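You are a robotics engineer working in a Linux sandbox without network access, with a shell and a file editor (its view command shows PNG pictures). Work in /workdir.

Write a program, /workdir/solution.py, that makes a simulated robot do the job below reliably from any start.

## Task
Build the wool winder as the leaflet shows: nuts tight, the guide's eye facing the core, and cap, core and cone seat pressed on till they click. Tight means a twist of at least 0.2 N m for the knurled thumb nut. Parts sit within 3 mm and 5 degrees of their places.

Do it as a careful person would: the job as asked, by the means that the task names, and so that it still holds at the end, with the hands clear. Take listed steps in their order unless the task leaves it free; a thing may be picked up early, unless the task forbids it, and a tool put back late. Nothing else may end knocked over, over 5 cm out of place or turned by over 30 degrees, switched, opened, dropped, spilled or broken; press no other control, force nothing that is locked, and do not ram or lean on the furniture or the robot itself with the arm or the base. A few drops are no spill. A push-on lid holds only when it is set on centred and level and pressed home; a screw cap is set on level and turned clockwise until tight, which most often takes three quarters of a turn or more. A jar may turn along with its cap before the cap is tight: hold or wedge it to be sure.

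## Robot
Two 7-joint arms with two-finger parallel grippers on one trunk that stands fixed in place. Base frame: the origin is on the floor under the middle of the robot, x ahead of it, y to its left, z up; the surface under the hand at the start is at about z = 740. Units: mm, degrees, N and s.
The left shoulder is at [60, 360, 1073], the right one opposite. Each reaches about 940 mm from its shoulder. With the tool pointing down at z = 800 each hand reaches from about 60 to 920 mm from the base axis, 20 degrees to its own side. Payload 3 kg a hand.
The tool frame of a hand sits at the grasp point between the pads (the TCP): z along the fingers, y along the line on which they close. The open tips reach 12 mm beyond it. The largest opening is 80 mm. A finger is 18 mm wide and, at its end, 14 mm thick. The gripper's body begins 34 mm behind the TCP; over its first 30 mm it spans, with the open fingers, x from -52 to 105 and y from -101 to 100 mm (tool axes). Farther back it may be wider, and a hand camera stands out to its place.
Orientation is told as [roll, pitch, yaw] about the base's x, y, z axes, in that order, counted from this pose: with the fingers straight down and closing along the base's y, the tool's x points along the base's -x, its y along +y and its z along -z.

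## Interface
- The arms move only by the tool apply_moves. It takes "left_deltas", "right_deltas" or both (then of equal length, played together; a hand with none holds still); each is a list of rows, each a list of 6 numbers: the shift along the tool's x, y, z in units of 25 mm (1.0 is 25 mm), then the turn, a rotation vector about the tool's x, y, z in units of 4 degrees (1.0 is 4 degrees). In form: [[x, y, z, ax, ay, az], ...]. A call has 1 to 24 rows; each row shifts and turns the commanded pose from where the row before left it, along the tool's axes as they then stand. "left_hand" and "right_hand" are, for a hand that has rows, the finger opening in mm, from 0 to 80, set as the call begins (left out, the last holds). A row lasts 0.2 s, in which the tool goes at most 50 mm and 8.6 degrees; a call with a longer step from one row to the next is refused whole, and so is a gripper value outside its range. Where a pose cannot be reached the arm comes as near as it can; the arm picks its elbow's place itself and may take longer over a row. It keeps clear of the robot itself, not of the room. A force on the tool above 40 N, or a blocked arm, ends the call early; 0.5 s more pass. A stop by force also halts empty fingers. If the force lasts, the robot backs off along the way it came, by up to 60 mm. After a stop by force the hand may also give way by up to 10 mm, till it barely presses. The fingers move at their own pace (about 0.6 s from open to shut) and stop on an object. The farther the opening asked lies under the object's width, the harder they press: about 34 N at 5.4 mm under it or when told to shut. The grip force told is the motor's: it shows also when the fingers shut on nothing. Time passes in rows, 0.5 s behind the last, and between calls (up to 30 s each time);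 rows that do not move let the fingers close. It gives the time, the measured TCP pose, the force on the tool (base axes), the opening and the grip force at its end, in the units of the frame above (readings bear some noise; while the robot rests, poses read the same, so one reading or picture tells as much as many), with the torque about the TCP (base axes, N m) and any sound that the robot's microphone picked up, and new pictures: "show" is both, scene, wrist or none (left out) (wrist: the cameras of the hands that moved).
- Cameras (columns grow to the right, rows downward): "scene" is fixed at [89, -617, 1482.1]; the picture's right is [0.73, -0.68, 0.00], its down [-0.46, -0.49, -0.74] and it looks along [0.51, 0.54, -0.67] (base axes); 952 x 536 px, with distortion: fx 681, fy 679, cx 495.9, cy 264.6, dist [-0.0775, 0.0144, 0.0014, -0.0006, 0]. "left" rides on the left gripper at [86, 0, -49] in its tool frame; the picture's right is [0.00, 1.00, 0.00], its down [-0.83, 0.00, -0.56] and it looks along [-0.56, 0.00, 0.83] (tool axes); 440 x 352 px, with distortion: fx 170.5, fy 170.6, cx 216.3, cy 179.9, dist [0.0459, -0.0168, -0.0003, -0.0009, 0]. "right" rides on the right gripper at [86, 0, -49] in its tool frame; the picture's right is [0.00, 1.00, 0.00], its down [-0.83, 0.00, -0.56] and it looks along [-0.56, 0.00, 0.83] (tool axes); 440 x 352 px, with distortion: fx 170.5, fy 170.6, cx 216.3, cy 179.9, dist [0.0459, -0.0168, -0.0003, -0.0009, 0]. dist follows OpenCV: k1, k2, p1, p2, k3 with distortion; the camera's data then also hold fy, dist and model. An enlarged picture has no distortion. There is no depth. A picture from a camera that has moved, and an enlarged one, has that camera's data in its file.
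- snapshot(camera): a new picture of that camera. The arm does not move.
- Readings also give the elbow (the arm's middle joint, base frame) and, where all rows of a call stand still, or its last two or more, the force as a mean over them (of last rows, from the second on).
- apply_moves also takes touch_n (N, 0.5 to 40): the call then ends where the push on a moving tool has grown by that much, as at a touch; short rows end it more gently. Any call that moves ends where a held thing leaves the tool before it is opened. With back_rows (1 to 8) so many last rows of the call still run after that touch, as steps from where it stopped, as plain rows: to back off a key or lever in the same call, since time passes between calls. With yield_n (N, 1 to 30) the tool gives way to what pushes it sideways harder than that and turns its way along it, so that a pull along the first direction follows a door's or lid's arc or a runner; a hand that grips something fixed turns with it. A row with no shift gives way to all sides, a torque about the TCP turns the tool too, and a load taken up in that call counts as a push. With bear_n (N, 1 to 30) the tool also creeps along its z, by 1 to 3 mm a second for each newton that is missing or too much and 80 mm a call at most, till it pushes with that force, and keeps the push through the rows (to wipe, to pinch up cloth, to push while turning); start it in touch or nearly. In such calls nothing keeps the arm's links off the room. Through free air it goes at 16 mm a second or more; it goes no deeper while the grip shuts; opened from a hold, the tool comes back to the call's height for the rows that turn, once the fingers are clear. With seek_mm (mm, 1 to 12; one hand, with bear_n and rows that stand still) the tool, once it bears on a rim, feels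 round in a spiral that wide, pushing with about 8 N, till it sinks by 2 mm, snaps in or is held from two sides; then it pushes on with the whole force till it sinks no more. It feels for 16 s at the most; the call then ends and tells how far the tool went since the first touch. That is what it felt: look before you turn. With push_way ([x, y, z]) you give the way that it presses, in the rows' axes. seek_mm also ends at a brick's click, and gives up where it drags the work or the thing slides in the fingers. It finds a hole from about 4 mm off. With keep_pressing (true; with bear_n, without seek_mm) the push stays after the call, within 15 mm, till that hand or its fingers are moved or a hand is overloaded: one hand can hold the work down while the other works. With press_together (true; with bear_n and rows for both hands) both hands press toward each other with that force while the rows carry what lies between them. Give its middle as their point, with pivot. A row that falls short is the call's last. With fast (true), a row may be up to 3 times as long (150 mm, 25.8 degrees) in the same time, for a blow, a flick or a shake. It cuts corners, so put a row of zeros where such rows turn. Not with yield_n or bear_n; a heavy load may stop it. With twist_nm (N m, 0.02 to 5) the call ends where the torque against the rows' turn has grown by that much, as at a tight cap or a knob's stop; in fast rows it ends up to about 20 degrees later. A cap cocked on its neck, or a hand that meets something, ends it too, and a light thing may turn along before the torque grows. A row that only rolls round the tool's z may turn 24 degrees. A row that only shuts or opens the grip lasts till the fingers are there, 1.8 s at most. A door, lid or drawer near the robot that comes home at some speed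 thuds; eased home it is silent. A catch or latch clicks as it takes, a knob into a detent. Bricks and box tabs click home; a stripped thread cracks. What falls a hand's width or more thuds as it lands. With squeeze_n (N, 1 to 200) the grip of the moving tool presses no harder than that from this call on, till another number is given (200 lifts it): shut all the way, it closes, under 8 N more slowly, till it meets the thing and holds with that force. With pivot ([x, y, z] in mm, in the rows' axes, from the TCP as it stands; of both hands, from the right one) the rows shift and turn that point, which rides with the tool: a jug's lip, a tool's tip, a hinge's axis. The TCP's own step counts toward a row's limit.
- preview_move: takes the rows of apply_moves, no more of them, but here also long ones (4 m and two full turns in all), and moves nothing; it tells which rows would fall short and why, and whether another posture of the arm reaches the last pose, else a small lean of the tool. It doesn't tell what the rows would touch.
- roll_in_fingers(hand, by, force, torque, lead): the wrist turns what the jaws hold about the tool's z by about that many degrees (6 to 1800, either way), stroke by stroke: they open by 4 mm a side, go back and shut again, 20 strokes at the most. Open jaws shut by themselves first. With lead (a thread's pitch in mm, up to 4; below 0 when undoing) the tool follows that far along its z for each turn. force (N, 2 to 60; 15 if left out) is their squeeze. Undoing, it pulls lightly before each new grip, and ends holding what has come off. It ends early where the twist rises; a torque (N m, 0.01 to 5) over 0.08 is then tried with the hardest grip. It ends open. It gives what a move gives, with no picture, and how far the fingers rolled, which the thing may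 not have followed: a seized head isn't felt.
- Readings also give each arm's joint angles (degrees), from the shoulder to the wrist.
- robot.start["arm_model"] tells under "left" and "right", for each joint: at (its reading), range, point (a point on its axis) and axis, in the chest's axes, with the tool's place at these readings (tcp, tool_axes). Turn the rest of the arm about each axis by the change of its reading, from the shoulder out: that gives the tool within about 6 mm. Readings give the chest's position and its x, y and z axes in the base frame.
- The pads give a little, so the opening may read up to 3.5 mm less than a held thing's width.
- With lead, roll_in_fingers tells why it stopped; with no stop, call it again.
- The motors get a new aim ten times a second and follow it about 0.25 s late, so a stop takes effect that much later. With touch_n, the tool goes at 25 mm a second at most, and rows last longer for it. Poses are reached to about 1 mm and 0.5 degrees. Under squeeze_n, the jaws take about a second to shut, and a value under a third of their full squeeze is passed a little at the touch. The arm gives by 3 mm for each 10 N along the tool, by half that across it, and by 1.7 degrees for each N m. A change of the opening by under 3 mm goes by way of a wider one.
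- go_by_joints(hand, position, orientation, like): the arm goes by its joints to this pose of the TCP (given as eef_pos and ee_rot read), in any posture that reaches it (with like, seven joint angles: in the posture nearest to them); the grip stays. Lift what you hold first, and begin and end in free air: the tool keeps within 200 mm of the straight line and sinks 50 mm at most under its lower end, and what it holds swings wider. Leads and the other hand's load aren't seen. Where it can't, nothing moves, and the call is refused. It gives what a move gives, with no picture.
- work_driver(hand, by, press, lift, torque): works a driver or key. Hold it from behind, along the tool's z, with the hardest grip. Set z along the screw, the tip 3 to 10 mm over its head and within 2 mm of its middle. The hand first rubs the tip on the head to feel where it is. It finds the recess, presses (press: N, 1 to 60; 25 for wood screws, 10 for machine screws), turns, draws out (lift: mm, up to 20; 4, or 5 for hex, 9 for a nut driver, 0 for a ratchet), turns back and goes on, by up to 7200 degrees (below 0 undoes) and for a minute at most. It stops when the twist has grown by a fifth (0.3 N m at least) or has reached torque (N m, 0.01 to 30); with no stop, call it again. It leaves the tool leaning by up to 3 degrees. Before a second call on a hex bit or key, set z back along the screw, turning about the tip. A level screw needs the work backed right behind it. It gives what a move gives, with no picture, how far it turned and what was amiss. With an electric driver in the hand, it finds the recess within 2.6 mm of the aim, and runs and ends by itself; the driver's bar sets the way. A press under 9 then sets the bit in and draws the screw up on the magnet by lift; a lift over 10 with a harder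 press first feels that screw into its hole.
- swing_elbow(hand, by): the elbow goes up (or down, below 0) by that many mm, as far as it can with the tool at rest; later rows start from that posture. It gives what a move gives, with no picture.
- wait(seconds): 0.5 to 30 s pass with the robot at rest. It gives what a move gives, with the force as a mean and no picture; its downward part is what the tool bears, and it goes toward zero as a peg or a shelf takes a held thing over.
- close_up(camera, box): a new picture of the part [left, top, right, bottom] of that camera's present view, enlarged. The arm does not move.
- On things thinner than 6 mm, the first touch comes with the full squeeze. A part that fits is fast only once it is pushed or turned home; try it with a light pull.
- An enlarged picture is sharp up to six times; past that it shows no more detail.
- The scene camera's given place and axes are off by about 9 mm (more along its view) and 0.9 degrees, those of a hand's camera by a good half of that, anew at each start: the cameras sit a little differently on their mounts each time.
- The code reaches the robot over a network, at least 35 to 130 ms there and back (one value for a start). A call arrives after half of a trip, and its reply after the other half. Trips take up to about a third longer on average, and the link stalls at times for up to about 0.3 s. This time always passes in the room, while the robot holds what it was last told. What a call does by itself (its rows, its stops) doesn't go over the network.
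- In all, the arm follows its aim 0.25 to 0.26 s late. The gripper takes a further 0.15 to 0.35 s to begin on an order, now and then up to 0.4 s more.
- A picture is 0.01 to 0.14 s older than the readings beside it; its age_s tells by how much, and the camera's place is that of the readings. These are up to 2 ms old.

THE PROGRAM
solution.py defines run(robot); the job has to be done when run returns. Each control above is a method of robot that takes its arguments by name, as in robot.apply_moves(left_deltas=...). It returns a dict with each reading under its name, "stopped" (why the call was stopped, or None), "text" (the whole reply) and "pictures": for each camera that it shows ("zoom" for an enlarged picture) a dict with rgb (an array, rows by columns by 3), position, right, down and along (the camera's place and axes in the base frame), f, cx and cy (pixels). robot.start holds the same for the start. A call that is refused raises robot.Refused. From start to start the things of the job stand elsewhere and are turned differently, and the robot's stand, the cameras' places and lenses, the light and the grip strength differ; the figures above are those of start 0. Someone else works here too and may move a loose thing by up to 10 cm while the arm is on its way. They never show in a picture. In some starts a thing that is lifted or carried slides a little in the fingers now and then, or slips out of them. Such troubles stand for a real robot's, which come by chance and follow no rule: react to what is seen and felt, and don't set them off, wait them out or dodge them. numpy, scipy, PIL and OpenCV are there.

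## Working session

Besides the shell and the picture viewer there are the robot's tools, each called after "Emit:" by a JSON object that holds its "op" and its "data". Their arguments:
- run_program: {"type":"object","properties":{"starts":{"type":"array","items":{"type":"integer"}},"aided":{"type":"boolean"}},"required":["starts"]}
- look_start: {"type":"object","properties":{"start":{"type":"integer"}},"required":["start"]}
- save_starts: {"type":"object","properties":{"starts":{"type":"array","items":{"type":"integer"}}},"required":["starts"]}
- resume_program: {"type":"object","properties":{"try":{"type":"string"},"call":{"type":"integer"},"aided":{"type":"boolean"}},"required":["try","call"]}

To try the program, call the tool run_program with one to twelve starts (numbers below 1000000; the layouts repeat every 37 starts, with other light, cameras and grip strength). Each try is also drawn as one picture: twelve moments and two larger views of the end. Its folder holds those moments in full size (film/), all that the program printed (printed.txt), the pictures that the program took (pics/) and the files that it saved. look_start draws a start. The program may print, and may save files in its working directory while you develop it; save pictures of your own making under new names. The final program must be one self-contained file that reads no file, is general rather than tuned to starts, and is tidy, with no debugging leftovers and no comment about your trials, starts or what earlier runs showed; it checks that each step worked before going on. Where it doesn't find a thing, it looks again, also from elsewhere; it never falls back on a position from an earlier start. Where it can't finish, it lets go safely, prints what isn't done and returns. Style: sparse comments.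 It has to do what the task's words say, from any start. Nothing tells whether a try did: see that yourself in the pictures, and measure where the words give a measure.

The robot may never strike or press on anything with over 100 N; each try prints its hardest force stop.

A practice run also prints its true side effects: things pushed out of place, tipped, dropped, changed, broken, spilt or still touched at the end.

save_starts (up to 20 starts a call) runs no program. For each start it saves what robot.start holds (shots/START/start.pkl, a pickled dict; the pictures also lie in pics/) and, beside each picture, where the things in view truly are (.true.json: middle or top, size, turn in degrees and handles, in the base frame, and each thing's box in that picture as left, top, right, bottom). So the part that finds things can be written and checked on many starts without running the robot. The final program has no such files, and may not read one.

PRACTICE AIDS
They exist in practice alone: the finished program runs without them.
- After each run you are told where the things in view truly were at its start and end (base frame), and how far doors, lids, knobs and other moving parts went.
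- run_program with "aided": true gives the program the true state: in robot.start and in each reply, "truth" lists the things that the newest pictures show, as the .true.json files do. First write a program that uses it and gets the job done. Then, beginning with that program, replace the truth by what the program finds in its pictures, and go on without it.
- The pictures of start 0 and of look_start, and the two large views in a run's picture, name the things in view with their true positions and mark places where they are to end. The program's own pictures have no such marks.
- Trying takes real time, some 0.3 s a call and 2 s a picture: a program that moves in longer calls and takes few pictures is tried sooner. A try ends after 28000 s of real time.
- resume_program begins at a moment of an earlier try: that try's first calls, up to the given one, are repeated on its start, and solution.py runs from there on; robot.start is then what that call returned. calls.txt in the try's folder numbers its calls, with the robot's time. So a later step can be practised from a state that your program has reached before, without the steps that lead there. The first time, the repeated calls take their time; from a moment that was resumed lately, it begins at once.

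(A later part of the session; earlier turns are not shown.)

```bash
cd /workdir; cat dev/m_world.py
```

```text
# ---------------------------------------------------------------- the table

class Thing:
    def __init__(self, kind, pose):
        self.kind, self.pose, self.seat = kind, pose, None
        self.scores, self.blob, self.views = {kind: 0.0}, None, []

    @property
    def centre(self):
        return self.pose(self.kind.middle)

    @property
    def corners(self):
        return self.pose(self.kind.corners)

    @property
    def lies_plainly(self):
        """Whether its height and its lean go without saying."""
        level = abs(self.pose.axis[2]) > 0.998
        return level and self.kind is not CRANK and (not self.kind.round or self.corners[:, 2].min() < TABLE + 2)

    def accounts_for(self, other):
        inner = other.pose(0.7 * (other.kind.cloud[::7] - other.kind.middle) + other.kind.middle)
        return (self.kind.shape.distance(self.pose.inv(inner)).min() < 0
                or other.kind.colours[0] in self.kind.colours + self.kind.trim
                and other.blob.view.silhouette(self.kind.shape, self.pose)[other.blob.mask].mean() > 0.6)


class Grid:
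    CORNER, EXTENT = np.array([100.0, -950.0]), np.array([1200.0, 1900.0])

    def __init__(self, cell):
        self.cell, self.size = cell, (self.EXTENT / cell).astype(int)

    def cells(self, points):
        index = np.clip(((points[..., :2] - self.CORNER) / self.cell + 0.5).astype(int), 0, self.size - 1)
        return index[..., 0], index[..., 1]

    def spots(self, index):
        return self.CORNER + np.asarray(index) * self.cell


class Terrain(Grid):
    """The height of whatever stands on each spot of the table, widened a little and a lot."""

    def __init__(self, things):
        super().__init__(1.5)
        heights = np.full(self.size, TABLE, np.float32)
        for thing in things:
            points = thing.pose(thing.kind.cloud)
            np.maximum.at(heights, self.cells(points), points[:, 2].astype(np.float32))
        self.near = cv2.dilate(heights, disc_of(2))
        self.wide = cv2.dilate(self.near, disc_of(8))

    def gap(self, points, wide=False):
        return (points[..., 2] - (self.wide if wide else self.near)[self.cells(points)]).min(-1)


class Plan(Grid):
    """Pictures laid together on a level plane."""

    def __init__(self, views, height, mask_of):
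        super().__init__(3.5)
        points = at_height(self.spots(np.indices(self.size).reshape(2, -1).T), TABLE + height)
        total, count = np.zeros((2, *self.size), np.float32)
        for view in views:
            pixels = view.project(points).reshape(*self.size, 2).astype(np.float32)
            shown = ~view.silhouette(*view.hand)
            total += cv2.remap((mask_of(view) & shown).astype(np.float32), pixels, None, cv2.INTER_LINEAR)
            count += cv2.remap(shown.astype(np.float32), pixels, None, cv2.INTER_LINEAR)
        self.share = total / np.maximum(count, 0.01)

    def outline(self):
        solid = cv2.morphologyEx((self.share > 0.4).astype(np.uint8), cv2.MORPH_OPEN, disc_of(3))
        contour = max(cv2.findContours(solid, cv2.RETR_EXTERNAL, cv2.CHAIN_APPROX_SIMPLE)[0], key=cv2.contourArea)
        return self.spots(cv2.convexHull(contour)[:, 0, ::-1])

    def match(self, inner, outer, yaws):
        """The pose on the table at which one rectangle is filled best, and a wider one around it least."""
        half, best = int(np.linalg.norm(outer, axis=1).max() / self.cell) + 1, []
        spots = (np.indices((2 * half + 1,) * 2).transpose(1, 2, 0) - half) * self.cell
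        for yaw in yaws:
            local = spots @ rot_z(yaw)[:2, :2]
            body, rim = (((local > box[0]) & (local < box[2])).all(-1) for box in (inner, outer))
            rim &= ~body
            score = cv2.filter2D(self.share, -1, body / body.sum() - rim / rim.sum())
            best.append((score.max(), yaw, self.spots(np.unravel_index(score.argmax(), score.shape))))
        score, yaw, spot = max(best, key=lambda entry: entry[0])
        return Pose([*spot, TABLE], rot_z(yaw)) if score > 0.45 else None


def find_plate(views, kind, outline, top, mask_of, lift=0.0):
    """The two poses, end for end, of a flat oblong thing."""
    middle = np.r_[outline.mean(0), -lift]
    inner = outline - middle[:2]
    pose = Plan(views, top + lift, mask_of).match(inner, inner + 12 * np.sign(inner), range(0, 180, 5))
    if pose is None:
        raise Trouble(f'the {kind.name} is not in sight')
    return [pose @ Pose(R=rot_z(a)) @ Pose(-middle) for a in (0, 180)]


def best_views(views, kind, pose, count=4):
    corners, middle = pose(kind.corners[::3]), pose(kind.middle)
    merits = [(view.shows(corners) and view.sees(corners), view.scale(middle), view) for view in views]
    return [view for share, scale, view in sorted(merits, key=lambda m: -m[0] ** 3 * m[1]) if share > 0.3][:count]


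def settle(views, kind, pose, radius=8.0, reaches=(3, 1.6, 0.9, 0.6)):
    """Fits a thing that rests on a level surface; gives how well it fits, and the pose."""
    views = best_views(views, kind, pose)
    if not views:
        return 0.0, pose
    upright = angle_between(pose.axis, UP) < 3
    if upright and kind.round:
        poses = spins(kind, pose, 2.0)
    else:
        poses = [pose.turned(UP * a, pose(kind.middle)) for a in np.arange(-4, 5) * 50 / max(kind.radius, 25)]
    lean = 0.01 if upright else 2.0
    pose = refine(views, kind, snap(views[0], kind, poses, radius), (3, 3, 0.15, lean, lean, 3), reaches=reaches)
    return support(views, kind, pose), pose


def meeting_point(views, pixels):
    """The point nearest to the rays through these pixels."""
    across = [np.eye(3) - np.outer(d, d) for d in (unit(view.rays(at)) for view, at in zip(views, pixels))]
    return np.linalg.solve(sum(across), sum(A @ view.pose.p for A, view in zip(across, views)))


def orientations(kind):
    count = 160 if kind.round else 90
    z = 1 - (2 * np.arange(count) + 1) / count
    a = np.arange(count) * np.pi * (3 - np.sqrt(5))
    axes = np.r_[[UP], np.c_[np.sqrt(1 - z * z) * np.cos(a), np.sqrt(1 - z * z) * np.sin(a), z], [-UP]]
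    turns = [0] if kind.round else range(0, kind.period, 24)
    return [swing(UP, axis) @ rot_z(t) for axis in axes if axis[2] > -0.1 or not kind.flips for t in turns]


def fit_freely(blobs, kind):
    """Fits a thing that may lie in any way to its patches in pictures from different sides."""
    views = [blob.view for blob in blobs]
    centre = meeting_point(views, [blob.centre for blob in blobs])

    def tried(R):
        pose = Pose(centre - R @ kind.middle, R)
        shown = [blob.shown(kind, pose) for blob in blobs]
        if all(mask.any() for mask in shown):
            pose = pose.shifted(centre - meeting_point(views, [centre_of(mask) for mask in shown]))
        return np.mean([blob.overlap(kind, pose) for blob in blobs]), pose

    ranked = [pose for _, pose in sorted(map(tried, orientations(kind)), key=lambda entry: -entry[0])]
    starts = ranked[:8] + [tried(R)[1] for R in kind.rests if kind.round and abs(R[2, 2]) > 0.99]
    fits = []
    for pose in starts:
        pose = snap(views[0], kind, spins(kind, pose, 3.0) if kind.round else [pose], 4.0, views[0].pose.R.T[:2])
        pose = refine(views, kind, pose, (4, 4, 4, 10, 10, 10), reaches=(4, 3, 2, 1.4, 0.9, 0.6))
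        sunk = max(TABLE - 1.5 - pose(kind.corners)[:, 2].min(), 0)
        fit = support(views, kind, pose) - sunk / 10
        fits.append((fit + 0.7 * np.mean([blob.overlap(kind, pose) for blob in blobs]), fit, pose))
    return max(fits, key=lambda entry: entry[0])[1:]


class World:
    """The two arms and what they have seen."""

    def __init__(self, robot):
        self.robot, self.arms = robot, [Arm(robot, 'left'), Arm(robot, 'right')]
        self.things, self.base, self.table, self.rack = [], None, None, None

    def other(self, arm):
        return self.arms[arm is self.arms[0]]

    def parts(self, kind=None):
        return [thing for thing in self.things if thing.kind in ([kind] if kind else PARTS)]

    def terrain(self, *without):
        held = [arm.load for arm in self.arms]
        return Terrain([thing for thing in self.things if thing not in held and thing not in without])

    # moving

    def route(self, arm, goal, opening):
        """A path over and around the things on the table; a load is kept low."""
        terrain, cloud = self.terrain(), hand_cloud(max(opening, arm.width))
        if arm.load:
            cloud = np.r_[cloud, arm.grip(arm.load.kind.cloud)]
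        line, R = stacked(arm.glide(arm.aim, goal))
        span = (line[-1] - line[0]) * [1, 1, 0]
        t, near = np.linspace(0, 1, len(line)), norm(span) < 25 and len(line) < 12
        clouds, options = (cloud if near else thinned(cloud, 11)) @ R.transpose(0, 2, 1), []
        for bow, skew in [(0, 1)] + list(itertools.product((-0.4, -0.2, 0.2, 0.4), (0.6, 1, 1.7))) * (norm(span) > 70):
            p = line + np.outer(np.sin(np.pi * t ** skew) * bow, np.cross(span, UP))
            z = p[:, 2] - terrain.gap(clouds + p[:, None], not near) + (3 if near else 14 if arm.load else 22)
            if not arm.load or near:
                z = np.maximum(z, np.maximum(p[:, 2], TABLE + 110 * (norm(span) > 70)))
            z = np.r_[line[0, 2], ndimage.maximum_filter1d(z, 1 if near else 7), line[-1, 2]]
            p[:, 2] = np.minimum(np.maximum.accumulate(z), np.maximum.accumulate(z[::-1])[::-1])[1:-1]
            length = np.linalg.norm(np.diff(p, axis=0), axis=1).sum()
            beyond = np.isinf(arm.strain(p, R)).sum() + (p[:, 0] < 260).sum()
            options.append((length * (1 + (p[:, 2].mean() - TABLE) / 60) + 300 * abs(bow) + 2000 * beyond, p))
        p = min(options, key=lambda option: option[0])[1]
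        if p[:, 2].max() > TABLE + 480:
            raise Trouble('there is no clear way')
        path = [Pose(*pose) for pose in zip(p, R)]
        return path[:1] * int(p[0, 2] > line[0, 2] + 4) + path + path[-1:] * int(p[-1, 2] > line[-1, 2] + 4) + [goal]

    def travel(self, arm, goal, opening=None, alone=True):
        if alone:
            self.park(self.other(arm))
        path = self.route(arm, goal, arm.width if opening is None else opening)
        if not arm.go(path, opening, mm=32 if arm.load else 48):
            raise Trouble(f'the {arm.side} arm did not get through')

    def park(self, arm):
        if norm(arm.pose.p - arm.park.p) > 40:
            self.travel(arm, arm.park, alone=False)

    def vantage(self, arms, centre, distance, seen_from=(), pitches=(0, 20, -18), facing=None):
        """An arm and a pose for it whose camera sees a point, from a new side."""
        terrain, cloud, options = self.terrain(), thinned(hand_cloud(80), 11), []
        for arm, yaw, pitch, far in itertools.product(arms, range(0, 360, 20), pitches, (1, 1.35, 1.8)):
            R = pointing_down(centre, yaw, pitch).R
            sight = R @ LENS.axis
            tool = Pose(centre - sight * distance * far - R @ LENS.p, R)
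            cost = arm.strain(tool.p, R) + 4 * (far - 1) + 0.3 * (pitch != pitches[0]) + arm.effort(tool)
            if np.isfinite(cost) and terrain.gap(tool(cloud), True) > 10:
                cost += sum(max(55 - angle_between(sight, centre - view.pose.p), 0) / 5 for view in seen_from)
                cost += 0 if facing is None else abs(wrap(yaw - facing)) / 12
                cost += 4 * (terrain.gap(centre - np.outer(np.arange(40, distance, 3), sight)) < 0)
                options.append((cost, arm, tool))
        if not options:
            raise Trouble('no camera can get there')
        return min(options, key=lambda option: option[0])[1:]

    def visit(self, centre, distance, radius, arms=None, **options):
        arm, tool = self.vantage(arms or self.arms, centre, distance, **options)
        self.travel(arm, tool, 80)
        return arm.look(centre[None], radius)

    # looking

    def shade(self, views, thing, without=()):
        """Notes in the views which other things may hide a thing."""
        others = [other for other in self.things if other.kind.colours and other is not thing and other not in without]
        centres, radii = np.array([other.centre for other in others]), [other.kind.radius for other in others]
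        for view in views:
            ray = thing.centre + np.outer(np.linspace(0, 1, 25), view.pose.p - thing.centre)
            near = np.linalg.norm(ray[:, None] - centres, axis=2).min(0) - radii < thing.kind.radius
            view.blockers = [view.hand] + [(other.kind.shape, other.pose) for other in itertools.compress(others, near)]
        return views

    def overview(self, shift=(0, 0)):
        views = []
        for arm in self.arms:
            pictures = []
            for x, z, pitch, lefts in ((500, 1130, 24, (10, 218)), (600, 1080, 0, (20, 200))):
                tool = pointing_down([0, 0, 0], 0, pitch)
                tool = tool.shifted([x + shift[0], (290 + shift[1]) * arm.sign, z] - tool(LENS.p))
                self.travel(arm, tool, 80, alone=False)
                pictures += [arm.picture((left, 60, left + 220, 236)) for left in lefts]
            if arm.base is None:
                arm.camera.balance(pictures)
            self.park(arm)
            views += pictures
        return views

    def calibrate(self, arm, views, base):
        """Fits the place of the hand's camera, and the base's, to pictures of the base from several sides."""
        outline = base(at_height(BASE_OUTLINE, PLATE))
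        views = [view for view in views if view.camera is arm.camera]
        for u, yaw in ((20, 60), (60, -20), (120, -100), (50, -170)):
            centre = base([90 + arm.sign * (u - 90), -20, PLATE])
            views.append(self.visit(centre, 235, 135, [arm], pitches=(8, 0, 20), facing=arm.sign * yaw))
        used = [view for view in views if view.shows(np.r_[outline, [base.p]]) > 0.3]

        def fit(views, shape, reaches, x=None):
            def place(x):
                arm.camera.mount = x[:7]
                for view in views:
                    view.update()
                return base.turned(x[10:]).shifted(x[7:10])

            x = adjust(views, shape, place, (8, 8, 8, 1, 1, 1, 0.3, 20, 20, 0.2, 0.02, 0.02, 3), reaches, x)
            return x, place(x)

        bare = [view.showing(view.mask('table')) for view in used]
        x, _ = fit(bare, Shape().outline(BASE_OUTLINE, PLATE / 2, 60), (24, 16, 10, 6, 4))
        _, arm.base = fit(used, BASE.shape, (5, 3.5, 2.5, 1.6, 1.1, 0.8, 0.6), x)
        for view in views:
            view.update()
        if support(used, BASE, arm.base) < 0.45:
            raise Trouble(f'the {arm.side} camera does not make out the base')
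        return views

    def find_base(self, views):
        ends = find_plate(views, BASE, BASE_OUTLINE, PLATE, lambda view: view.mask('blue'))
        blue, label = Plan(views, PLATE, lambda view: view.mask('blue')), patch(*at_height(LABEL, 0)[[0, 1, 3, 2]], 3)
        self.base = Thing(BASE, min(ends, key=lambda pose: blue.share[blue.cells(pose(label))].mean()))

    def find_leaflet(self, views):
        self.table = Plan(views, 0, lambda view: view.mask('table')).outline()
        leaflet = Plan(views, 0, lambda view: ~view.mask('table')).match(
            rectangle(-210, 210, 0, 25), rectangle(-235, 235, -18, 10), np.arange(-111, -68, 3))
        if leaflet is None:
            raise Trouble('the leaflet is not in sight')
        self.things = [self.base, Thing(LEAFLET, leaflet), Thing(WALL, leaflet)]

    def find_holders(self, views):
        """The cover on its stand and the guide in its rack."""
        ends = find_plate(views, RACK, rectangle(-30, 30, -20, 147), 7, lambda view: view.mask('wood', 'yellow'))
        self.rack = Thing(RACK, max((settle(views, RACK, pose) for pose in ends), key=lambda fit: fit[0])[1])
        guides = [self.rack.pose @ Pose([0, 0, 8], rot_z(a)) for a in (0, 90)]
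        guide = Thing(GUIDE, max(guides, key=lambda pose: support(views, GUIDE, pose)))
        ends = find_plate(views, COVER, rectangle(-70.3, 166.4, -26, 26), 6,
                          lambda view: view.mask('plain') & ~self.covered(view)[0], lift=14.0)
        cover = max((settle(views, COVER, pose) for pose in ends), key=lambda fit: fit[0])[1]
        self.things += [self.rack, guide, Thing(STAND, cover.raised(-14)), Thing(COVER, cover)]

    def covered(self, view, *without):
        """The pixels that known things account for, and those off the table."""
        known = view.silhouette(*view.hand)
        for thing in self.things:
            kind = thing.kind
            if kind.colours and thing not in without and view.shows(thing.corners, -150):
                grow = disc_of(1 + min(view.scale(thing.centre), 8) * (6 if kind is LEAFLET else 1.5))
                parts = [(FITTINGS, ['plain'])] * (kind is BASE) + [(kind.shape, kind.colours + kind.trim)]
                for shape, colours in parts:
                    grown = cv2.dilate(view.silhouette(shape, thing.pose).view(np.uint8), grow)
                    known |= grown.view(bool) & view.mask(*colours)
        top = np.zeros((240, 380), np.uint8)
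        grid = Grid(5.0)
        cv2.fillConvexPoly(top, np.array(grid.cells(self.table)).T[:, ::-1].astype(np.int32), 1)
        spots = view.on_level(np.indices(view.size[::-1]).transpose(1, 2, 0)[..., ::-1], TABLE)
        return known, cv2.erode(top, disc_of(1))[grid.cells(spots)] == 0

    def blobs(self, view, kind, known, outside):
        mask, tone = view.mask(*kind.colours) & ~known & ~outside, view.sorted[1]
        mask &= (tone > 0.7 * kind.tone[0]) & (tone < 1.25 * kind.tone[1])
        scale = view.scale(view.on_level(view.size / 2, TABLE))
        solid = cv2.morphologyEx(mask.view(np.uint8), cv2.MORPH_OPEN, disc_of(max(1, 0.6 * scale)))
        solid = cv2.morphologyEx(solid, cv2.MORPH_CLOSE, disc_of(2.5 * scale))
        telling = ~known & ~outside & ~view.mask(*kind.trim)
        for contour in cv2.findContours(solid, cv2.RETR_EXTERNAL, cv2.CHAIN_APPROX_SIMPLE)[0]:
            area = cv2.contourArea(contour) / view.scale(view.on_level(contour[:, 0].mean(0), TABLE + 15)) ** 2
            if 0.12 * kind.areas[0] < area < 1.8 * kind.areas[1]:
                yield Blob(view, cv2.drawContours(np.zeros_like(solid), [contour], 0, 1, -1).view(bool), telling)

    def level(self, point):
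        for thing, outline, height in ((self.base, BASE_OUTLINE, PLATE), (self.rack, RACK.corners[:4, :2], 7)):
            q = thing.pose.inv(point)[:2]
            if ((q > outline[0]) & (q < outline[2])).all():
                return TABLE + height
        return TABLE

    def guesses(self, blob, kind, tumbled):
        """The ways for a part of this kind to make a patch, with how well they cover it."""
        level, options = self.level(blob.view.on_level(blob.centre, TABLE + 20)), []
        for R in kind.rests if tumbled or kind is CRANK else kind.rests[:1]:
            yaws = [0] if kind.round and abs(R[2, 2]) > 0.99 else range(0, 360, 24)
            poses = [blob.place(kind, Pose(R=rot_z(yaw)) @ kind.resting(R, level)) for yaw in yaws]
            options.append(max(((blob.overlap(kind, pose), pose) for pose in poses), key=lambda entry: entry[0]))
        options.sort(key=lambda option: -option[0])
        return [(overlap, pose, blob, kind) for overlap, pose in options[:3] if overlap > 0.75 * options[0][0]]

    def sightings(self, views, kinds, tumbled, without=()):
        """Parts of these kinds that the views may show, the likeliest first."""
        guesses, found = [], []
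        for view in views:
            known, outside = self.covered(view, *without)
            for kind in kinds:
                for blob in self.blobs(view, kind, known, outside):
                    guesses += self.guesses(blob, kind, tumbled)
        tried = []
        for overlap, pose, blob, kind in sorted(guesses, key=lambda guess: -guess[0] * guess[2].view.shows(
                guess[1](guess[3].corners))):
            thing = Thing(kind, pose)
            if overlap < 0.25 or any(other.kind is kind and norm(other.centre - thing.centre) < 7
                                     and angle_between(other.pose.axis, pose.axis) < 25 for other in tried):
                continue
            tried.append(Thing(kind, pose))
            near = best_views(self.shade(views, thing, without), kind, pose)
            if near and (kind is CRANK or support(near[:1], kind, snap(near[0], kind, [pose], 5.0)) > 0.15):
                fit, thing.pose = settle(near, kind, pose, 6.0, (1.6, 0.9))
                thing.scores[kind] = (fit + blob.overlap(kind, thing.pose) / 2) * blob.fits_tone(kind)
                thing.blob = blob
                found.append(thing)
        return sorted(found, key=lambda thing: -thing.scores[thing.kind] + 0.05 * (thing.pose.axis[2] < 0.9))

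    def identify(self, views, tumbled=True):
        """Adds the missing parts that the views show; look-alikes keep a score for each kind."""
        for coloured in (True, False):
            kinds = [kind for kind in PARTS if (kind.colours[0] != 'plain') == coloured and self.lacks(kind)]
            new = []
            for thing in self.sightings(views, kinds, tumbled) if kinds else ():
                kind, score = thing.kind, thing.scores[thing.kind]
                clash = [other for other in self.parts()
                         if norm(other.centre - thing.centre) < 130 and other.accounts_for(thing)]
                if not clash and score > (0.3 if coloured else 0.5) and self.lacks(kind):
                    new.append(thing)
                    self.things.append(thing)
                    thing.scores = {**dict.fromkeys(alikes(kind), 0.0), kind: score}
                for other in clash:
                    if other in new and kind in other.scores:
                        other.scores[kind] = max(other.scores[kind], score)
            for thing in new:
                if thing.kind is CRANK and not self.study(thing):
                    self.things.remove(thing)

    def lacks(self, kind):
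        return sum(len(self.parts(other)) - other.count for other in alikes(kind)) < 0

    def survey(self):
        views = self.overview()
        self.find_base(views)
        self.find_leaflet(views)
        views = [view for arm in self.arms for view in self.calibrate(arm, views, self.base.pose)]
        self.find_leaflet(views)
        self.base.pose = self.arms[0].base
        self.find_holders(views)
        self.identify(views, tumbled=False)
        return views

    def search(self, kind, near, effort):
        """Looks for a missing part: where it was last, then all over the table."""
        views = []
        for distance in (230, 330) if near is not None and not effort else ():
            views.append(self.visit(np.r_[near[:2], TABLE], distance, 0.62 * distance, seen_from=views,
                                    pitches=(20, 0, -18)))
            self.identify(views)
            if not self.lacks(kind):
                return
        self.identify(self.overview(((70, -70), (-50, 60), (130, 20), (0, -140))[effort % 4]))

    def examine(self, view, thing):
        """Checks in a close picture what a thing is and where it lies."""
        views, fits = self.shade([view] + thing.views, thing), []
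        if thing.views:
            pose = refine(views, thing.kind, thing.pose, (1, 1, 1, 2, 2, 2))
            fits.append((support([view], thing.kind, pose), pose, thing.kind))
        else:
            for kind in alikes(thing.kind) if len(thing.scores) > 1 else [thing.kind]:
                pose = thing.pose.raised((thing.kind.height - kind.height) * min(thing.pose.axis[2], 0))
                fits.append((*settle(views, kind, pose, 10.0), kind))
        fit, pose, kind = max(fits, key=lambda entry: entry[0] / entry[2].clarity)
        note('examine', thing.kind.name, [(k.name, round(float(f), 2)) for f, _, k in fits], pose.p - thing.pose.p)
        if fit < 0.5 * kind.clarity:
            return False
        thing.kind, thing.pose, thing.scores = kind, pose, {kind: 2.0}
        return True

    def study(self, thing):
        """Works out from several sides how a thing lies."""
        views, blobs, kind = [], [], thing.kind
        while len(blobs) < 2 and len(views) < 4:
            view = self.visit(thing.centre, 130 + kind.radius, kind.radius + 30, seen_from=views)
            views.append(view)
            patches = [(norm(blob.centre - view.project(thing.centre)) / view.scale(thing.centre), blob)
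                       for blob in self.blobs(view, kind, *self.covered(view, thing))]
            blobs += [blob for off, blob in sorted(patches, key=lambda entry: entry[0])[:1] if off < kind.radius + 15]
        if len(blobs) < 2:
            return False
        self.shade(views, thing)
        kinds = alikes(kind) if thing.scores[kind] < 2 else [kind]
        fits = [(*fit_freely(blobs, kind), kind) for kind in kinds]
        fit, pose, kind = max(fits, key=lambda entry: entry[0] / entry[2].clarity)
        note('study', [(k.name, round(float(f), 2)) for f, _, k in fits], pose(kind.middle), pose.axis)
        if fit < 0.4 * kind.clarity:
            return False
        thing.kind, thing.pose, thing.scores, thing.views = kind, pose, {kind: 2.0}, views
        return True
```

```bash
cd /workdir; cat dev/m_arm.py dev/m_models.py
```

```text
# ---------------------------------------------------------------- the arms

LENS = Pose([86, 0, -49], np.array([[0, 1, 0], [-0.829, 0, -0.559], [-0.559, 0, 0.829]]).T)
STRETCH = 711.0
ROLLS = (-197.0, 107.0)


class Trouble(Exception):
    """A step did not work; it may be tried again."""


class Slipped(Trouble):
    pass


def note(*words):
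    pass


@functools.lru_cache(None)
def fingers(opening):
    shape, h = Shape(), opening / 2
    for side in (1, -1):
        tip = rectangle(-9, 9, side * h, side * (h + 14.5))
        knuckle = rectangle(-10.5, 10.5, side * (h + 9), side * (h + 27.5))
        shape.solid(tip, -8, 12).solid(knuckle, -34, -22)
        shape.pieces.append(np.r_[at_height(knuckle, -22), at_height(tip, -8)])
    return shape


PALM = (Shape().solid(rectangle(-23, 23, -101, 101), -70, -34).solid(rectangle(-32, 32, -101, 101), -100, -55)
        .solid(rectangle(-56, -23, -17, 17), -90, -50).solid(rectangle(68, 116, -23, 23), -97, -44)
        .solid(rectangle(23, 68, -20, 20), -100, -62))
WRIST = Shape().solid(polygon(52, 12), -170, -100).solid(polygon(75, 12), -280, -170)
HAND_CLOUD = np.r_[PALM.cloud(8), WRIST.cloud(25)]
HAND_CLOUD = HAND_CLOUD[np.maximum(PALM.distance(HAND_CLOUD), -HAND_CLOUD[:, 2] - 101) > -1]
FINGER_CLOUD = fingers(0).cloud(4.5)
FINGER_CLOUD = FINGER_CLOUD[np.abs(FINGER_CLOUD[:, 1]) > 3]


def hand_cloud(opening):
    return np.r_[FINGER_CLOUD + np.sign(FINGER_CLOUD) * [0, opening / 2, 0], HAND_CLOUD]


def pointing_down(p, yaw=0.0, pitch=0.0):
    return Pose(p, rot_z(yaw) @ turn([0, pitch, 0]) @ TOOL_DOWN)


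def backed(tool, by):
    return tool.shifted(-tool.axis * by)


def stacked(poses):
    return np.array([pose.p for pose in poses]), np.array([pose.R for pose in poses])


class Arm:
    def __init__(self, robot, side):
        self.robot, self.side, self.sign = robot, side, 1 if side == 'left' else -1
        self.shoulder = np.array([60.0, 360.0 * self.sign, 1073.0])
        self.park = pointing_down([430, 480 * self.sign, 1030])
        self.camera, self.optics = Camera(), robot.start['pictures'][side]
        self.load = self.grip = self.base = None
        self.read(robot.start)
        self.aim, self.held_width, self.first_joints = self.pose, 0.0, self.joints

    def read(self, reply):
        def reading(name):
            return reply[f'{self.side}_{name}']

        R = Rotation.from_euler('xyz', reading('ee_rot'), degrees=True).as_matrix() @ TOOL_DOWN
        self.pose, self.joints = Pose(reading('eef_pos'), R), list(reading('joint angles'))
        self.force, self.torque = np.array(reading('contact_force')), np.array(reading('wrist_torque'))
        self.width, self.text, self.stopped = reading('gripper_width'), reply['text'], reply['stopped']
        if self.load:
            self.load.pose = self.pose @ self.grip

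    def posture(self, p, R):
        """How far the arm is stretched and its last joint is turned with the tool at these poses."""
        z = R[..., 2]
        back = self.shoulder - (p - 207 * z)
        along = (back * z).sum(-1)
        stretch = np.hypot(np.linalg.norm(back - along[..., None] * z, axis=-1) - 88, along)
        back = back + 150 * UP
        roll = self.sign * np.degrees(np.arctan2((back * R[..., 1]).sum(-1), (back * R[..., 0]).sum(-1)))
        return stretch, wrap(roll + 45) - 45

    def strain(self, p, R):
        """Zero for easy poses, more near the arm's limits, infinite beyond them."""
        stretch, roll = self.posture(p, R)
        room = np.minimum(roll - ROLLS[0], ROLLS[1] - roll) - 20 * np.hypot(R[..., 0, 2], R[..., 1, 2])
        cost = np.maximum(stretch - 685, 0) / 12 + np.maximum(30 - room, 0) / 15
        return np.where((stretch < STRETCH) & (stretch > 230) & (room > 0), cost, np.inf)

    def effort(self, goal):
        """Roughly the seconds that it takes to get to a pose."""
        rolls = self.posture(*stacked([self.aim, goal]))[1]
        return max(norm(goal.p - self.aim.p) / 240, abs(rolls[1] - rolls[0]) / 42) / 3

    def glide(self, a, b):
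        """Poses from a to b, turning round the upright the way that the last joint allows."""
        Q = b.R @ a.R.T
        spin = np.degrees(np.arctan2(Q[1, 0] - Q[0, 1], Q[0, 0] + Q[1, 1]))
        lean = turn_of(rot_z(-spin) @ Q)
        options = []
        for angle in (spin, spin - np.copysign(360, spin)):
            count = int(max(norm(b.p - a.p) / 8, (abs(angle) + norm(lean)) / 2.5)) + 2
            poses = [Pose(a.p + t * (b.p - a.p), rot_z(t * angle) @ turn(t * lean) @ a.R)
                     for t in np.linspace(0, 1, count)]
            options.append((np.abs(np.diff(self.posture(*stacked(poses))[1])).max() > 90, abs(angle), poses))
        return min(options, key=lambda option: option[:2])[2]

    def rows(self, path, mm, degrees):
        """Rows along a path, none longer than given; a pose given twice is a stop at a corner."""
        rows, last, spent = [], self.aim, 0.0

        def step_to(pose):
            nonlocal last, spent
            rows.append(np.r_[last.inv(pose.p) / 25, turn_of(last.R.T @ pose.R) / 4].tolist())
            last, spent = pose, 0.0

        for a, b in zip([self.aim] + path, path):
            vector = turn_of(a.R.T @ b.R)
            length, done = max(norm(b.p - a.p) / mm, norm(vector) / degrees), 0.0
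            while spent + length - done > 1:
                done += 1 - spent
                step_to(Pose(a.p + (b.p - a.p) * done / length, a.R @ turn(vector * done / length)))
            spent += length - done
            if a is b and spent:
                step_to(b)
                step_to(b)
        step_to(path[-1])
        return rows

    def play(self, rows, opening=None, **options):
        """Plays rows; tells whether they ran to their end."""
        if opening is not None:
            options[f'{self.side}_hand'] = float(np.clip(opening, 0, 80))
        for i in range(0, len(rows), 24):
            self.read(self.robot.apply_moves(**{f'{self.side}_deltas': rows[i:i + 24]}, **options))
            for row in np.array(rows[i:i + 24]):
                self.aim = self.aim @ Pose(row[:3] * 25, turn(row[3:] * 4))
            cut_short = bool(self.stopped) or 'out of reach' in self.text
            if 'on the row' in self.text:
                self.aim = Pose(self.pose.p, self.aim.R if not np.any(np.array(rows)[:, 3:]) else self.pose.R)
            elif cut_short or 'bear_n' in options or 'yield_n' in options:
                self.aim = self.pose
            if self.load and self.width < max(self.held_width - 5, 2):
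                raise Slipped(f'the {self.load.kind.name} left the fingers')
            if cut_short:
                return False
        return True

    def go(self, path, opening=None, mm=48.0, degrees=8.3, **options):
        path = path if isinstance(path, list) else [path]
        return self.play(self.rows(path, mm, degrees), opening, **options)

    def pause(self, rows=1, opening=None, **options):
        return self.play([[0.0] * 6] * rows, opening, **options)

    def roll(self, angle, step=24.0, **options):
        count = int(abs(angle) / step) + 1
        return self.play([[0.0] * 5 + [float(angle) / count / 4]] * count, **options)

    def rebase(self):
        """Counts the next move from where the tool is, so that it makes up for the error so far."""
        self.aim = self.pose

    def would_reach(self, *goals):
        path = [pose for a, b in zip((self.aim,) + goals, goals) for pose in self.glide(a, b)]
        stops = [self.aim] + path[len(path) % 20 or 1::len(path) // 20 + 1] + path[-1:]
        rows = [np.r_[a.inv(b.p) / 25, turn_of(a.R.T @ b.R) / 4].tolist() for a, b in zip(stops, stops[1:])]
        return 'would fall short' not in self.robot.preview_move(**{f'{self.side}_deltas': rows})['text']

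    def picture(self, box):
        reply = self.robot.close_up(camera=self.side, box=[int(x) for x in box])
        return View(reply['pictures']['zoom'], self.camera, (fingers(round(self.width)), self.pose))

    def look(self, points, margin=8.0):
        """An enlarged picture that holds these points."""
        q = (self.pose @ LENS @ Pose(self.camera.mount[:3], turn(self.camera.mount[3:6]))).inv(points)
        depth = np.maximum(q[:, 2:], 20)
        flat = q[:, :2] / depth
        r2 = np.minimum((flat ** 2).sum(1, keepdims=True), 2)
        f, (k1, k2) = self.optics['f'], self.optics['dist'][:2]
        pixels = f * flat * (1 + k1 * r2 + k2 * r2 ** 2) + [self.optics['cx'], self.optics['cy']]
        size = np.array(self.optics['rgb'].shape[1::-1])
        low, high = (np.clip(x, 0, size) for x in (pixels.min(0), pixels.max(0)))
        extent = size * np.clip(((high - low + 2 * f * margin / depth.mean()) / size).max(), 1 / 5.5, 1)
        corner = np.clip((low + high - extent) / 2, 0, size - extent)
        return self.picture(np.r_[corner, corner + extent])


# ---------------------------------------------------------------- the winder's parts

TABLE = 740.0
PLATE = 12.0
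STUD_1, AXLE_A, AXLE_B, AXLE_C, STUD_2 = (-55, 0), (0, 0), (60.7, 0), (97.3, 0), (151.2, 0)
PEG, TENSION_STUD, SOCKET = (231.6, 0), (186.3, -65.3), (97.3, -70.3)
BASE_OUTLINE = rectangle(-84.1, 265.8, -94.8, 44.3)
LABEL = rectangle(-58.9, 45.6, -84.5, -62.1)

# where the fingers can close: a line from z0 to z1, the width there and the ways to close
Hold = namedtuple('Hold', 'z0 z1 width at turns', defaults=((0, 0), tuple(range(0, 360, 15))))


class Kind:
    def __init__(self, name, shape, colours='', holds=(), count=1, period=0, tone=(0, 9), flips=False,
                 clarity=1.0, step=3.5):
        self.name, self.shape, self.holds, self.count = name, shape, holds, count
        self.colours, self.trim = (names.split() for names in colours.partition('+')[::2])
        self.period, self.tone, self.flips, self.clarity = period, tone, flips, clarity
        self.round = period < 180
        self.corners, self.cloud = shape.corners, shape.cloud(step)
        self.middle = (self.corners.min(0) + self.corners.max(0)) / 2
        self.radius = np.linalg.norm(self.corners - self.middle, axis=1).max()
        self.height = self.corners[:, 2].max()
        sides = np.sort(np.ptp(self.corners, axis=0))
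        self.areas = 0.6 * sides[0] * sides[1], sides[1] * sides[2]

    def resting(self, R, level=TABLE):
        return Pose([0, 0, level - (self.corners @ R[2]).min()], R)

    def rests(self):
        """The ways in which it can lie on a flat surface, the usual one first."""
        weights = [ConvexHull(piece).volume for piece in self.shape.pieces]
        mass = np.average([piece.mean(0) for piece in self.shape.pieces], 0, weights)
        hull = ConvexHull(self.corners)
        ups = []
        for face, corners in zip(hull.equations, self.corners[hull.simplices]):
            foot = mass - face[:3] * (face[:3] @ mass + face[3])
            share = np.linalg.lstsq(np.r_[corners.T, [[1, 1, 1]]], np.r_[foot, 1], rcond=None)[0]
            up = np.array([np.hypot(*face[:2]), 0, -face[2]]) if self.round else -face[:3]
            if share.min() > -0.12 and all(angle_between(up, other) > 9 for other in ups):
                ups.append(up)
        return [swing(up, UP) for up in sorted(ups, key=lambda up: -up[2]) if not (self.flips and up[2] < -0.5)]


def tube(radius, height, bore):
    return Shape().drum(radius, 0, height).ring(bore, height, n=24)


def gear(teeth, tip, hub, hexagon):
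    shape = Shape().solid(polygon(tip - 2, 24), 0, 10)
    for k in range(teeth):
        Q = rot_z(360 * k / teeth)
        for side in (1, -1):
            shape.line(Q @ [tip - 3.2, side * 1.58, 10], Q @ [tip - 0.3, side * 0.83, 10], 2)
        shape.line(Q @ [tip, -0.83, 10], Q @ [tip, 0.83, 10], 1)
    if hexagon:
        return shape.drum(hub, 10, 32).prism(polygon(9.35, 6, phase=30), 32, 44).ring(4.05, 44, n=24)
    return shape.drum(hub, 10, 22).ring(4.05, 22, n=24)


def spring_shape():
    shape = tube(6.55, 17.6, 4.7)
    for k in range(5):
        shape.ring(6.55, 1.6 + 3.2 * k, n=18)
    return shape


def cover_shape():
    shape = Shape().prism(rectangle(-70.3, 166.4, -26.1, 26.1), 0, 6, 30)
    for at, r in ((STUD_1, 3.47), (AXLE_A, 11.57), (AXLE_B, 4.44), (AXLE_C, 11.57), (STUD_2, 3.47)):
        shape.ring(r, 6, at, 24)
    return shape


def crank_shape():
    knob = (44.3, 0)
    shape = tube(14.42, 23.9, 4.3).prism(rectangle(12, 51.6, -7.5, 7.5), 17.5, 23.2, 12)
    shape.cone(5.6, 23.2, 10, 32, knob, 3).cone(10, 32, 10, 56.1, knob)
    return shape.cone(10, 56.1, 8, 57.5, knob, 2).ring(8, 57.5, knob, 24)


def guide_shape():
    shape = Shape().prism(rectangle(-7.45, 7.45, -7.45, 7.45), 18.7, 47.3, 12).cone(2.4, 47.3, 2.4, 90, n=24)
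    shape.solid(rectangle(-5, 5, -5, 5), 0, 18.7)
    eye, forward = np.array([0, 0, 103.5]), turn([90, 0, 0])
    for r in (13.6, 8.1):
        shape.points.append(at_height(polygon(r, 24), 0) @ forward.T + eye)
        shape.tangents.append(at_height(polygon(1, 24, phase=90), 0) @ forward.T)
    outer, inner = polygon(13.3, 10), polygon(8.8, 10)
    for k in range(10):
        sector = np.array([outer[k - 1], outer[k], inner[k], inner[k - 1]])
        shape.pieces.append(np.r_[at_height(sector, -2.4), at_height(sector, 2.4)] @ forward.T + eye)
    return shape


def fittings_shape():
    shape = Shape().outline(LABEL, PLATE - 0.3, 20).solid(LABEL, PLATE - 1, PLATE - 0.6)
    for at, r, top in ((STUD_1, 3, 59.1), (AXLE_A, 4, 79.7), (AXLE_B, 4, 45.6), (AXLE_C, 4, 55.6),
                       (STUD_2, 3, 59.1), (PEG, 5, 25.2), (TENSION_STUD, 3, 75.1)):
        shape.cone(r, PLATE, r, top - 0.4, at, 12).ring(r - 1.15, top, at, 14)
    for at in (AXLE_A, AXLE_B, AXLE_C):
        shape.ring(6.85, 13.6, at, 20).solid(polygon(6.85, 10, at), PLATE, 13.4)
    shape.drum(10.9, PLATE, 23.7, TENSION_STUD).prism(rectangle(-11, 11, -11, 11) + SOCKET, PLATE, 29.6)
    shape.outline(rectangle(-5.35, 5.35, -5.35, 5.35) + SOCKET, 29.6)
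    return shape.solid(rectangle(-108, -84, -39, -11), 0, 8).solid(rectangle(266, 290, -39, -11), 0, 8)


def rack_shape():
    shape = Shape().prism(rectangle(-30.1, 30.1, -20.3, 147), 0, 7, 20).prism(rectangle(-11, 11, -11, 11), 7, 25)
    shape.drum(2.4, 7, 20, (0, 39), 12).drum(3.65, 7, 28, (0, 80.5), 12)
    return shape.prism(rectangle(-14, 14, 121, 130.5), 7, 24)


def stand_shape():
    shape = Shape().solid(rectangle(-28, 132, -5, 5), 0, 14)
    return shape.solid(rectangle(-34.5, -21.5, -35, 35), 0, 14).solid(rectangle(125.5, 138.5, -35, 35), 0, 14)


def leaflet_shape():
    shape = Shape()
    shape.pieces.append(np.r_[at_height(rectangle(-212, 212, -2, 200), 0),
                              at_height(rectangle(-212, 212, 130, 200), 275)])
    return shape


BLACK, GREY, WHITE = (0, 0.62), (0.35, 1.6), (0.7, 9)
WHITE_GEAR = Kind('white gear', gear(36, 37.85, 11, True), 'plain', [Hold(11, 32, 22)], period=60, tone=WHITE)
YELLOW_GEAR = Kind('yellow gear', gear(24, 25.8, 9, False), 'yellow', [Hold(11, 22, 18), Hold(0, 10, 51)],
                   period=15)
ORANGE_GEAR = Kind('orange gear', gear(12, 13.8, 11, True), 'red wood', [Hold(11, 32, 22), Hold(0, 10, 27)], period=60)
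SPACER = Kind('spacer', tube(8, 25, 3.45), 'plain', [Hold(0, 25, 16)], 2, tone=BLACK, flips=True)
COVER = Kind('gear cover', cover_shape(), 'plain', [Hold(0, 6, 52.2, (u, 0), (0, 180)) for u in (48, 36, 64)],
             period=360, tone=WHITE, flips=True, step=5)
NUT = Kind('thumb nut', Shape().solid(polygon(7.5, 12), 0, 5.2).drum(13.35, 5.2, 16.2).ring(3.3, 16.2, n=24),
           'plain', [Hold(5.2, 16.2, 26.5)], 3, tone=GREY)
CRANK = Kind('crank', crank_shape(), 'red + plain', [Hold(0, 24, 29), Hold(32, 56, 20, (44.3, 0))], period=360)
PLATTER = Kind('platter', Shape().drum(14.25, 0, 12.5).drum(26.9, 12.5, 20.85).drum(11.45, 20.85, 38.6)
               .cone(11.45, 38.6, 9.25, 41.3, n=2).ring(9.25, 41.3), 'plain',
               [Hold(22, 38.6, 23), Hold(0, 12, 28.5), Hold(12.5, 20.85, 54)], tone=BLACK)
CAP = Kind('axle cap', Shape().drum(8.95, 0, 13).cone(8.95, 13, 5, 16, n=3).ring(5, 16, n=24), 'plain',
           [Hold(0, 13, 18)], tone=BLACK)
CORE = Kind('core', Shape().drum(26, 0, 7.9).drum(16.9, 7.9, 20.1).cone(16.9, 20.1, 14.45, 80.4, n=20)
            .ring(14.45, 80.4).cone(14.45, 80.4, 12, 82, n=1), 'teal', [Hold(55, 80, 30), Hold(9, 40, 33.5)])
DISC = Kind('tension disc', Shape().solid(polygon(6, 12), 0, 9.05).drum(14, 1.2, 7.85).ring(3.55, 9.1, n=24),
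            'plain', [Hold(1.2, 7.85, 28)], 2, tone=WHITE, flips=True)
SPRING = Kind('tension spring', spring_shape(), 'plain', [Hold(0, 17.6, 13)], tone=GREY, flips=True,
              clarity=0.7)
CONE = Kind('cone seat', Shape().drum(25, 0, 15.2).cone(25, 15.2, 23, 26.4, n=5).cone(23, 26.4, 14.45, 35.75, n=5)
            .ring(14.45, 35.75), 'plain', [Hold(0, 18, 50)], tone=GREY)
GUIDE = Kind('yarn guide', guide_shape(), 'green + plain',
             [Hold(91, 116, 5.4, (0, 0), (0, 180)), Hold(19, 47, 15, (0, 0), (0, 90, 180, 270))], period=180)
SOCKET_RIM = Kind('socket', Shape().outline(polygon(9.75, 6, phase=30), 0, 14).solid(polygon(14, 6), 1, 2), period=60)
FITTINGS = fittings_shape()
BASE = Kind('base', fittings_shape().outline(BASE_OUTLINE, PLATE - 0.8, 60).solid(BASE_OUTLINE, 0, PLATE - 0.6),
            'blue', period=360, step=4)
RACK = Kind('rack', rack_shape(), 'wood', period=360, step=5)
STAND = Kind('stand', stand_shape(), 'wood', period=360, step=5)
LEAFLET = Kind('leaflet', leaflet_shape(), 'plain blue teal green red yellow wood', period=360, step=5)
WALL = Kind('wall', Shape().solid(rectangle(-950, 950, 200, 215), 699, 700), step=5)
PARTS = (WHITE_GEAR, YELLOW_GEAR, ORANGE_GEAR, SPACER, COVER, NUT, CRANK, PLATTER, CAP, CORE, DISC, SPRING, CONE,
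         GUIDE)


def alikes(kind):
    return next((group for group in ((NUT, DISC), (SPACER, CAP, SPRING)) if kind in group), (kind,))


class Seat:
    """A part's place on the base: its height there, and the height at which it first meets the work."""

    def __init__(self, kind, at, height, entry, finish=None, drop=0.0):
        self.kind, self.at, self.height, self.entry, self.finish, self.drop = kind, at, height, entry, finish, drop
        self.thing, self.done = None, False

    def covers(self, other):
        under_cover = other.at[1] == 0 and other.at != PEG
        return self.height > other.height and (self.at == other.at or other.height <= 37 <= self.height
                                               and under_cover and self.at[1] == 0)


def leaflet_steps():
    return [Seat(WHITE_GEAR, AXLE_A, 14, 79.7), Seat(YELLOW_GEAR, AXLE_B, 14, 45.6), Seat(ORANGE_GEAR, AXLE_C, 14, 55.6),
            Seat(SPACER, STUD_1, 12, 59.1), Seat(SPACER, STUD_2, 12, 59.1), Seat(COVER, AXLE_A, 37, 79.7),
            Seat(NUT, STUD_1, 43, 59.1, 'screw'), Seat(NUT, STUD_2, 43, 59.1, 'screw'),
            Seat(CRANK, AXLE_A, 46, 79.7), Seat(PLATTER, AXLE_C, 46, 58),
            Seat(CAP, AXLE_A, 70.5, 79.7, 'press'), Seat(CORE, AXLE_C, 67, 87.3, 'press'),
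            Seat(DISC, TENSION_STUD, 24, 75.1, drop=6.5), Seat(DISC, TENSION_STUD, 33, 75.1),
            Seat(SPRING, TENSION_STUD, 42, 75.1), Seat(NUT, TENSION_STUD, 59.6, 75.1, 'screw'),
            Seat(CONE, PEG, 12, 25.2, 'press'), Seat(GUIDE, SOCKET, 12, 29.6)]


# the gear whose turn decides how a part must be turned, and the part's step: a tooth or a side of the hexagon
KEYED = {YELLOW_GEAR: (WHITE_GEAR, 15), ORANGE_GEAR: (YELLOW_GEAR, 30), CRANK: (WHITE_GEAR, 60),
         PLATTER: (ORANGE_GEAR, 60)}
TOOTH = {WHITE_GEAR: 10, YELLOW_GEAR: 15, ORANGE_GEAR: 30}
```

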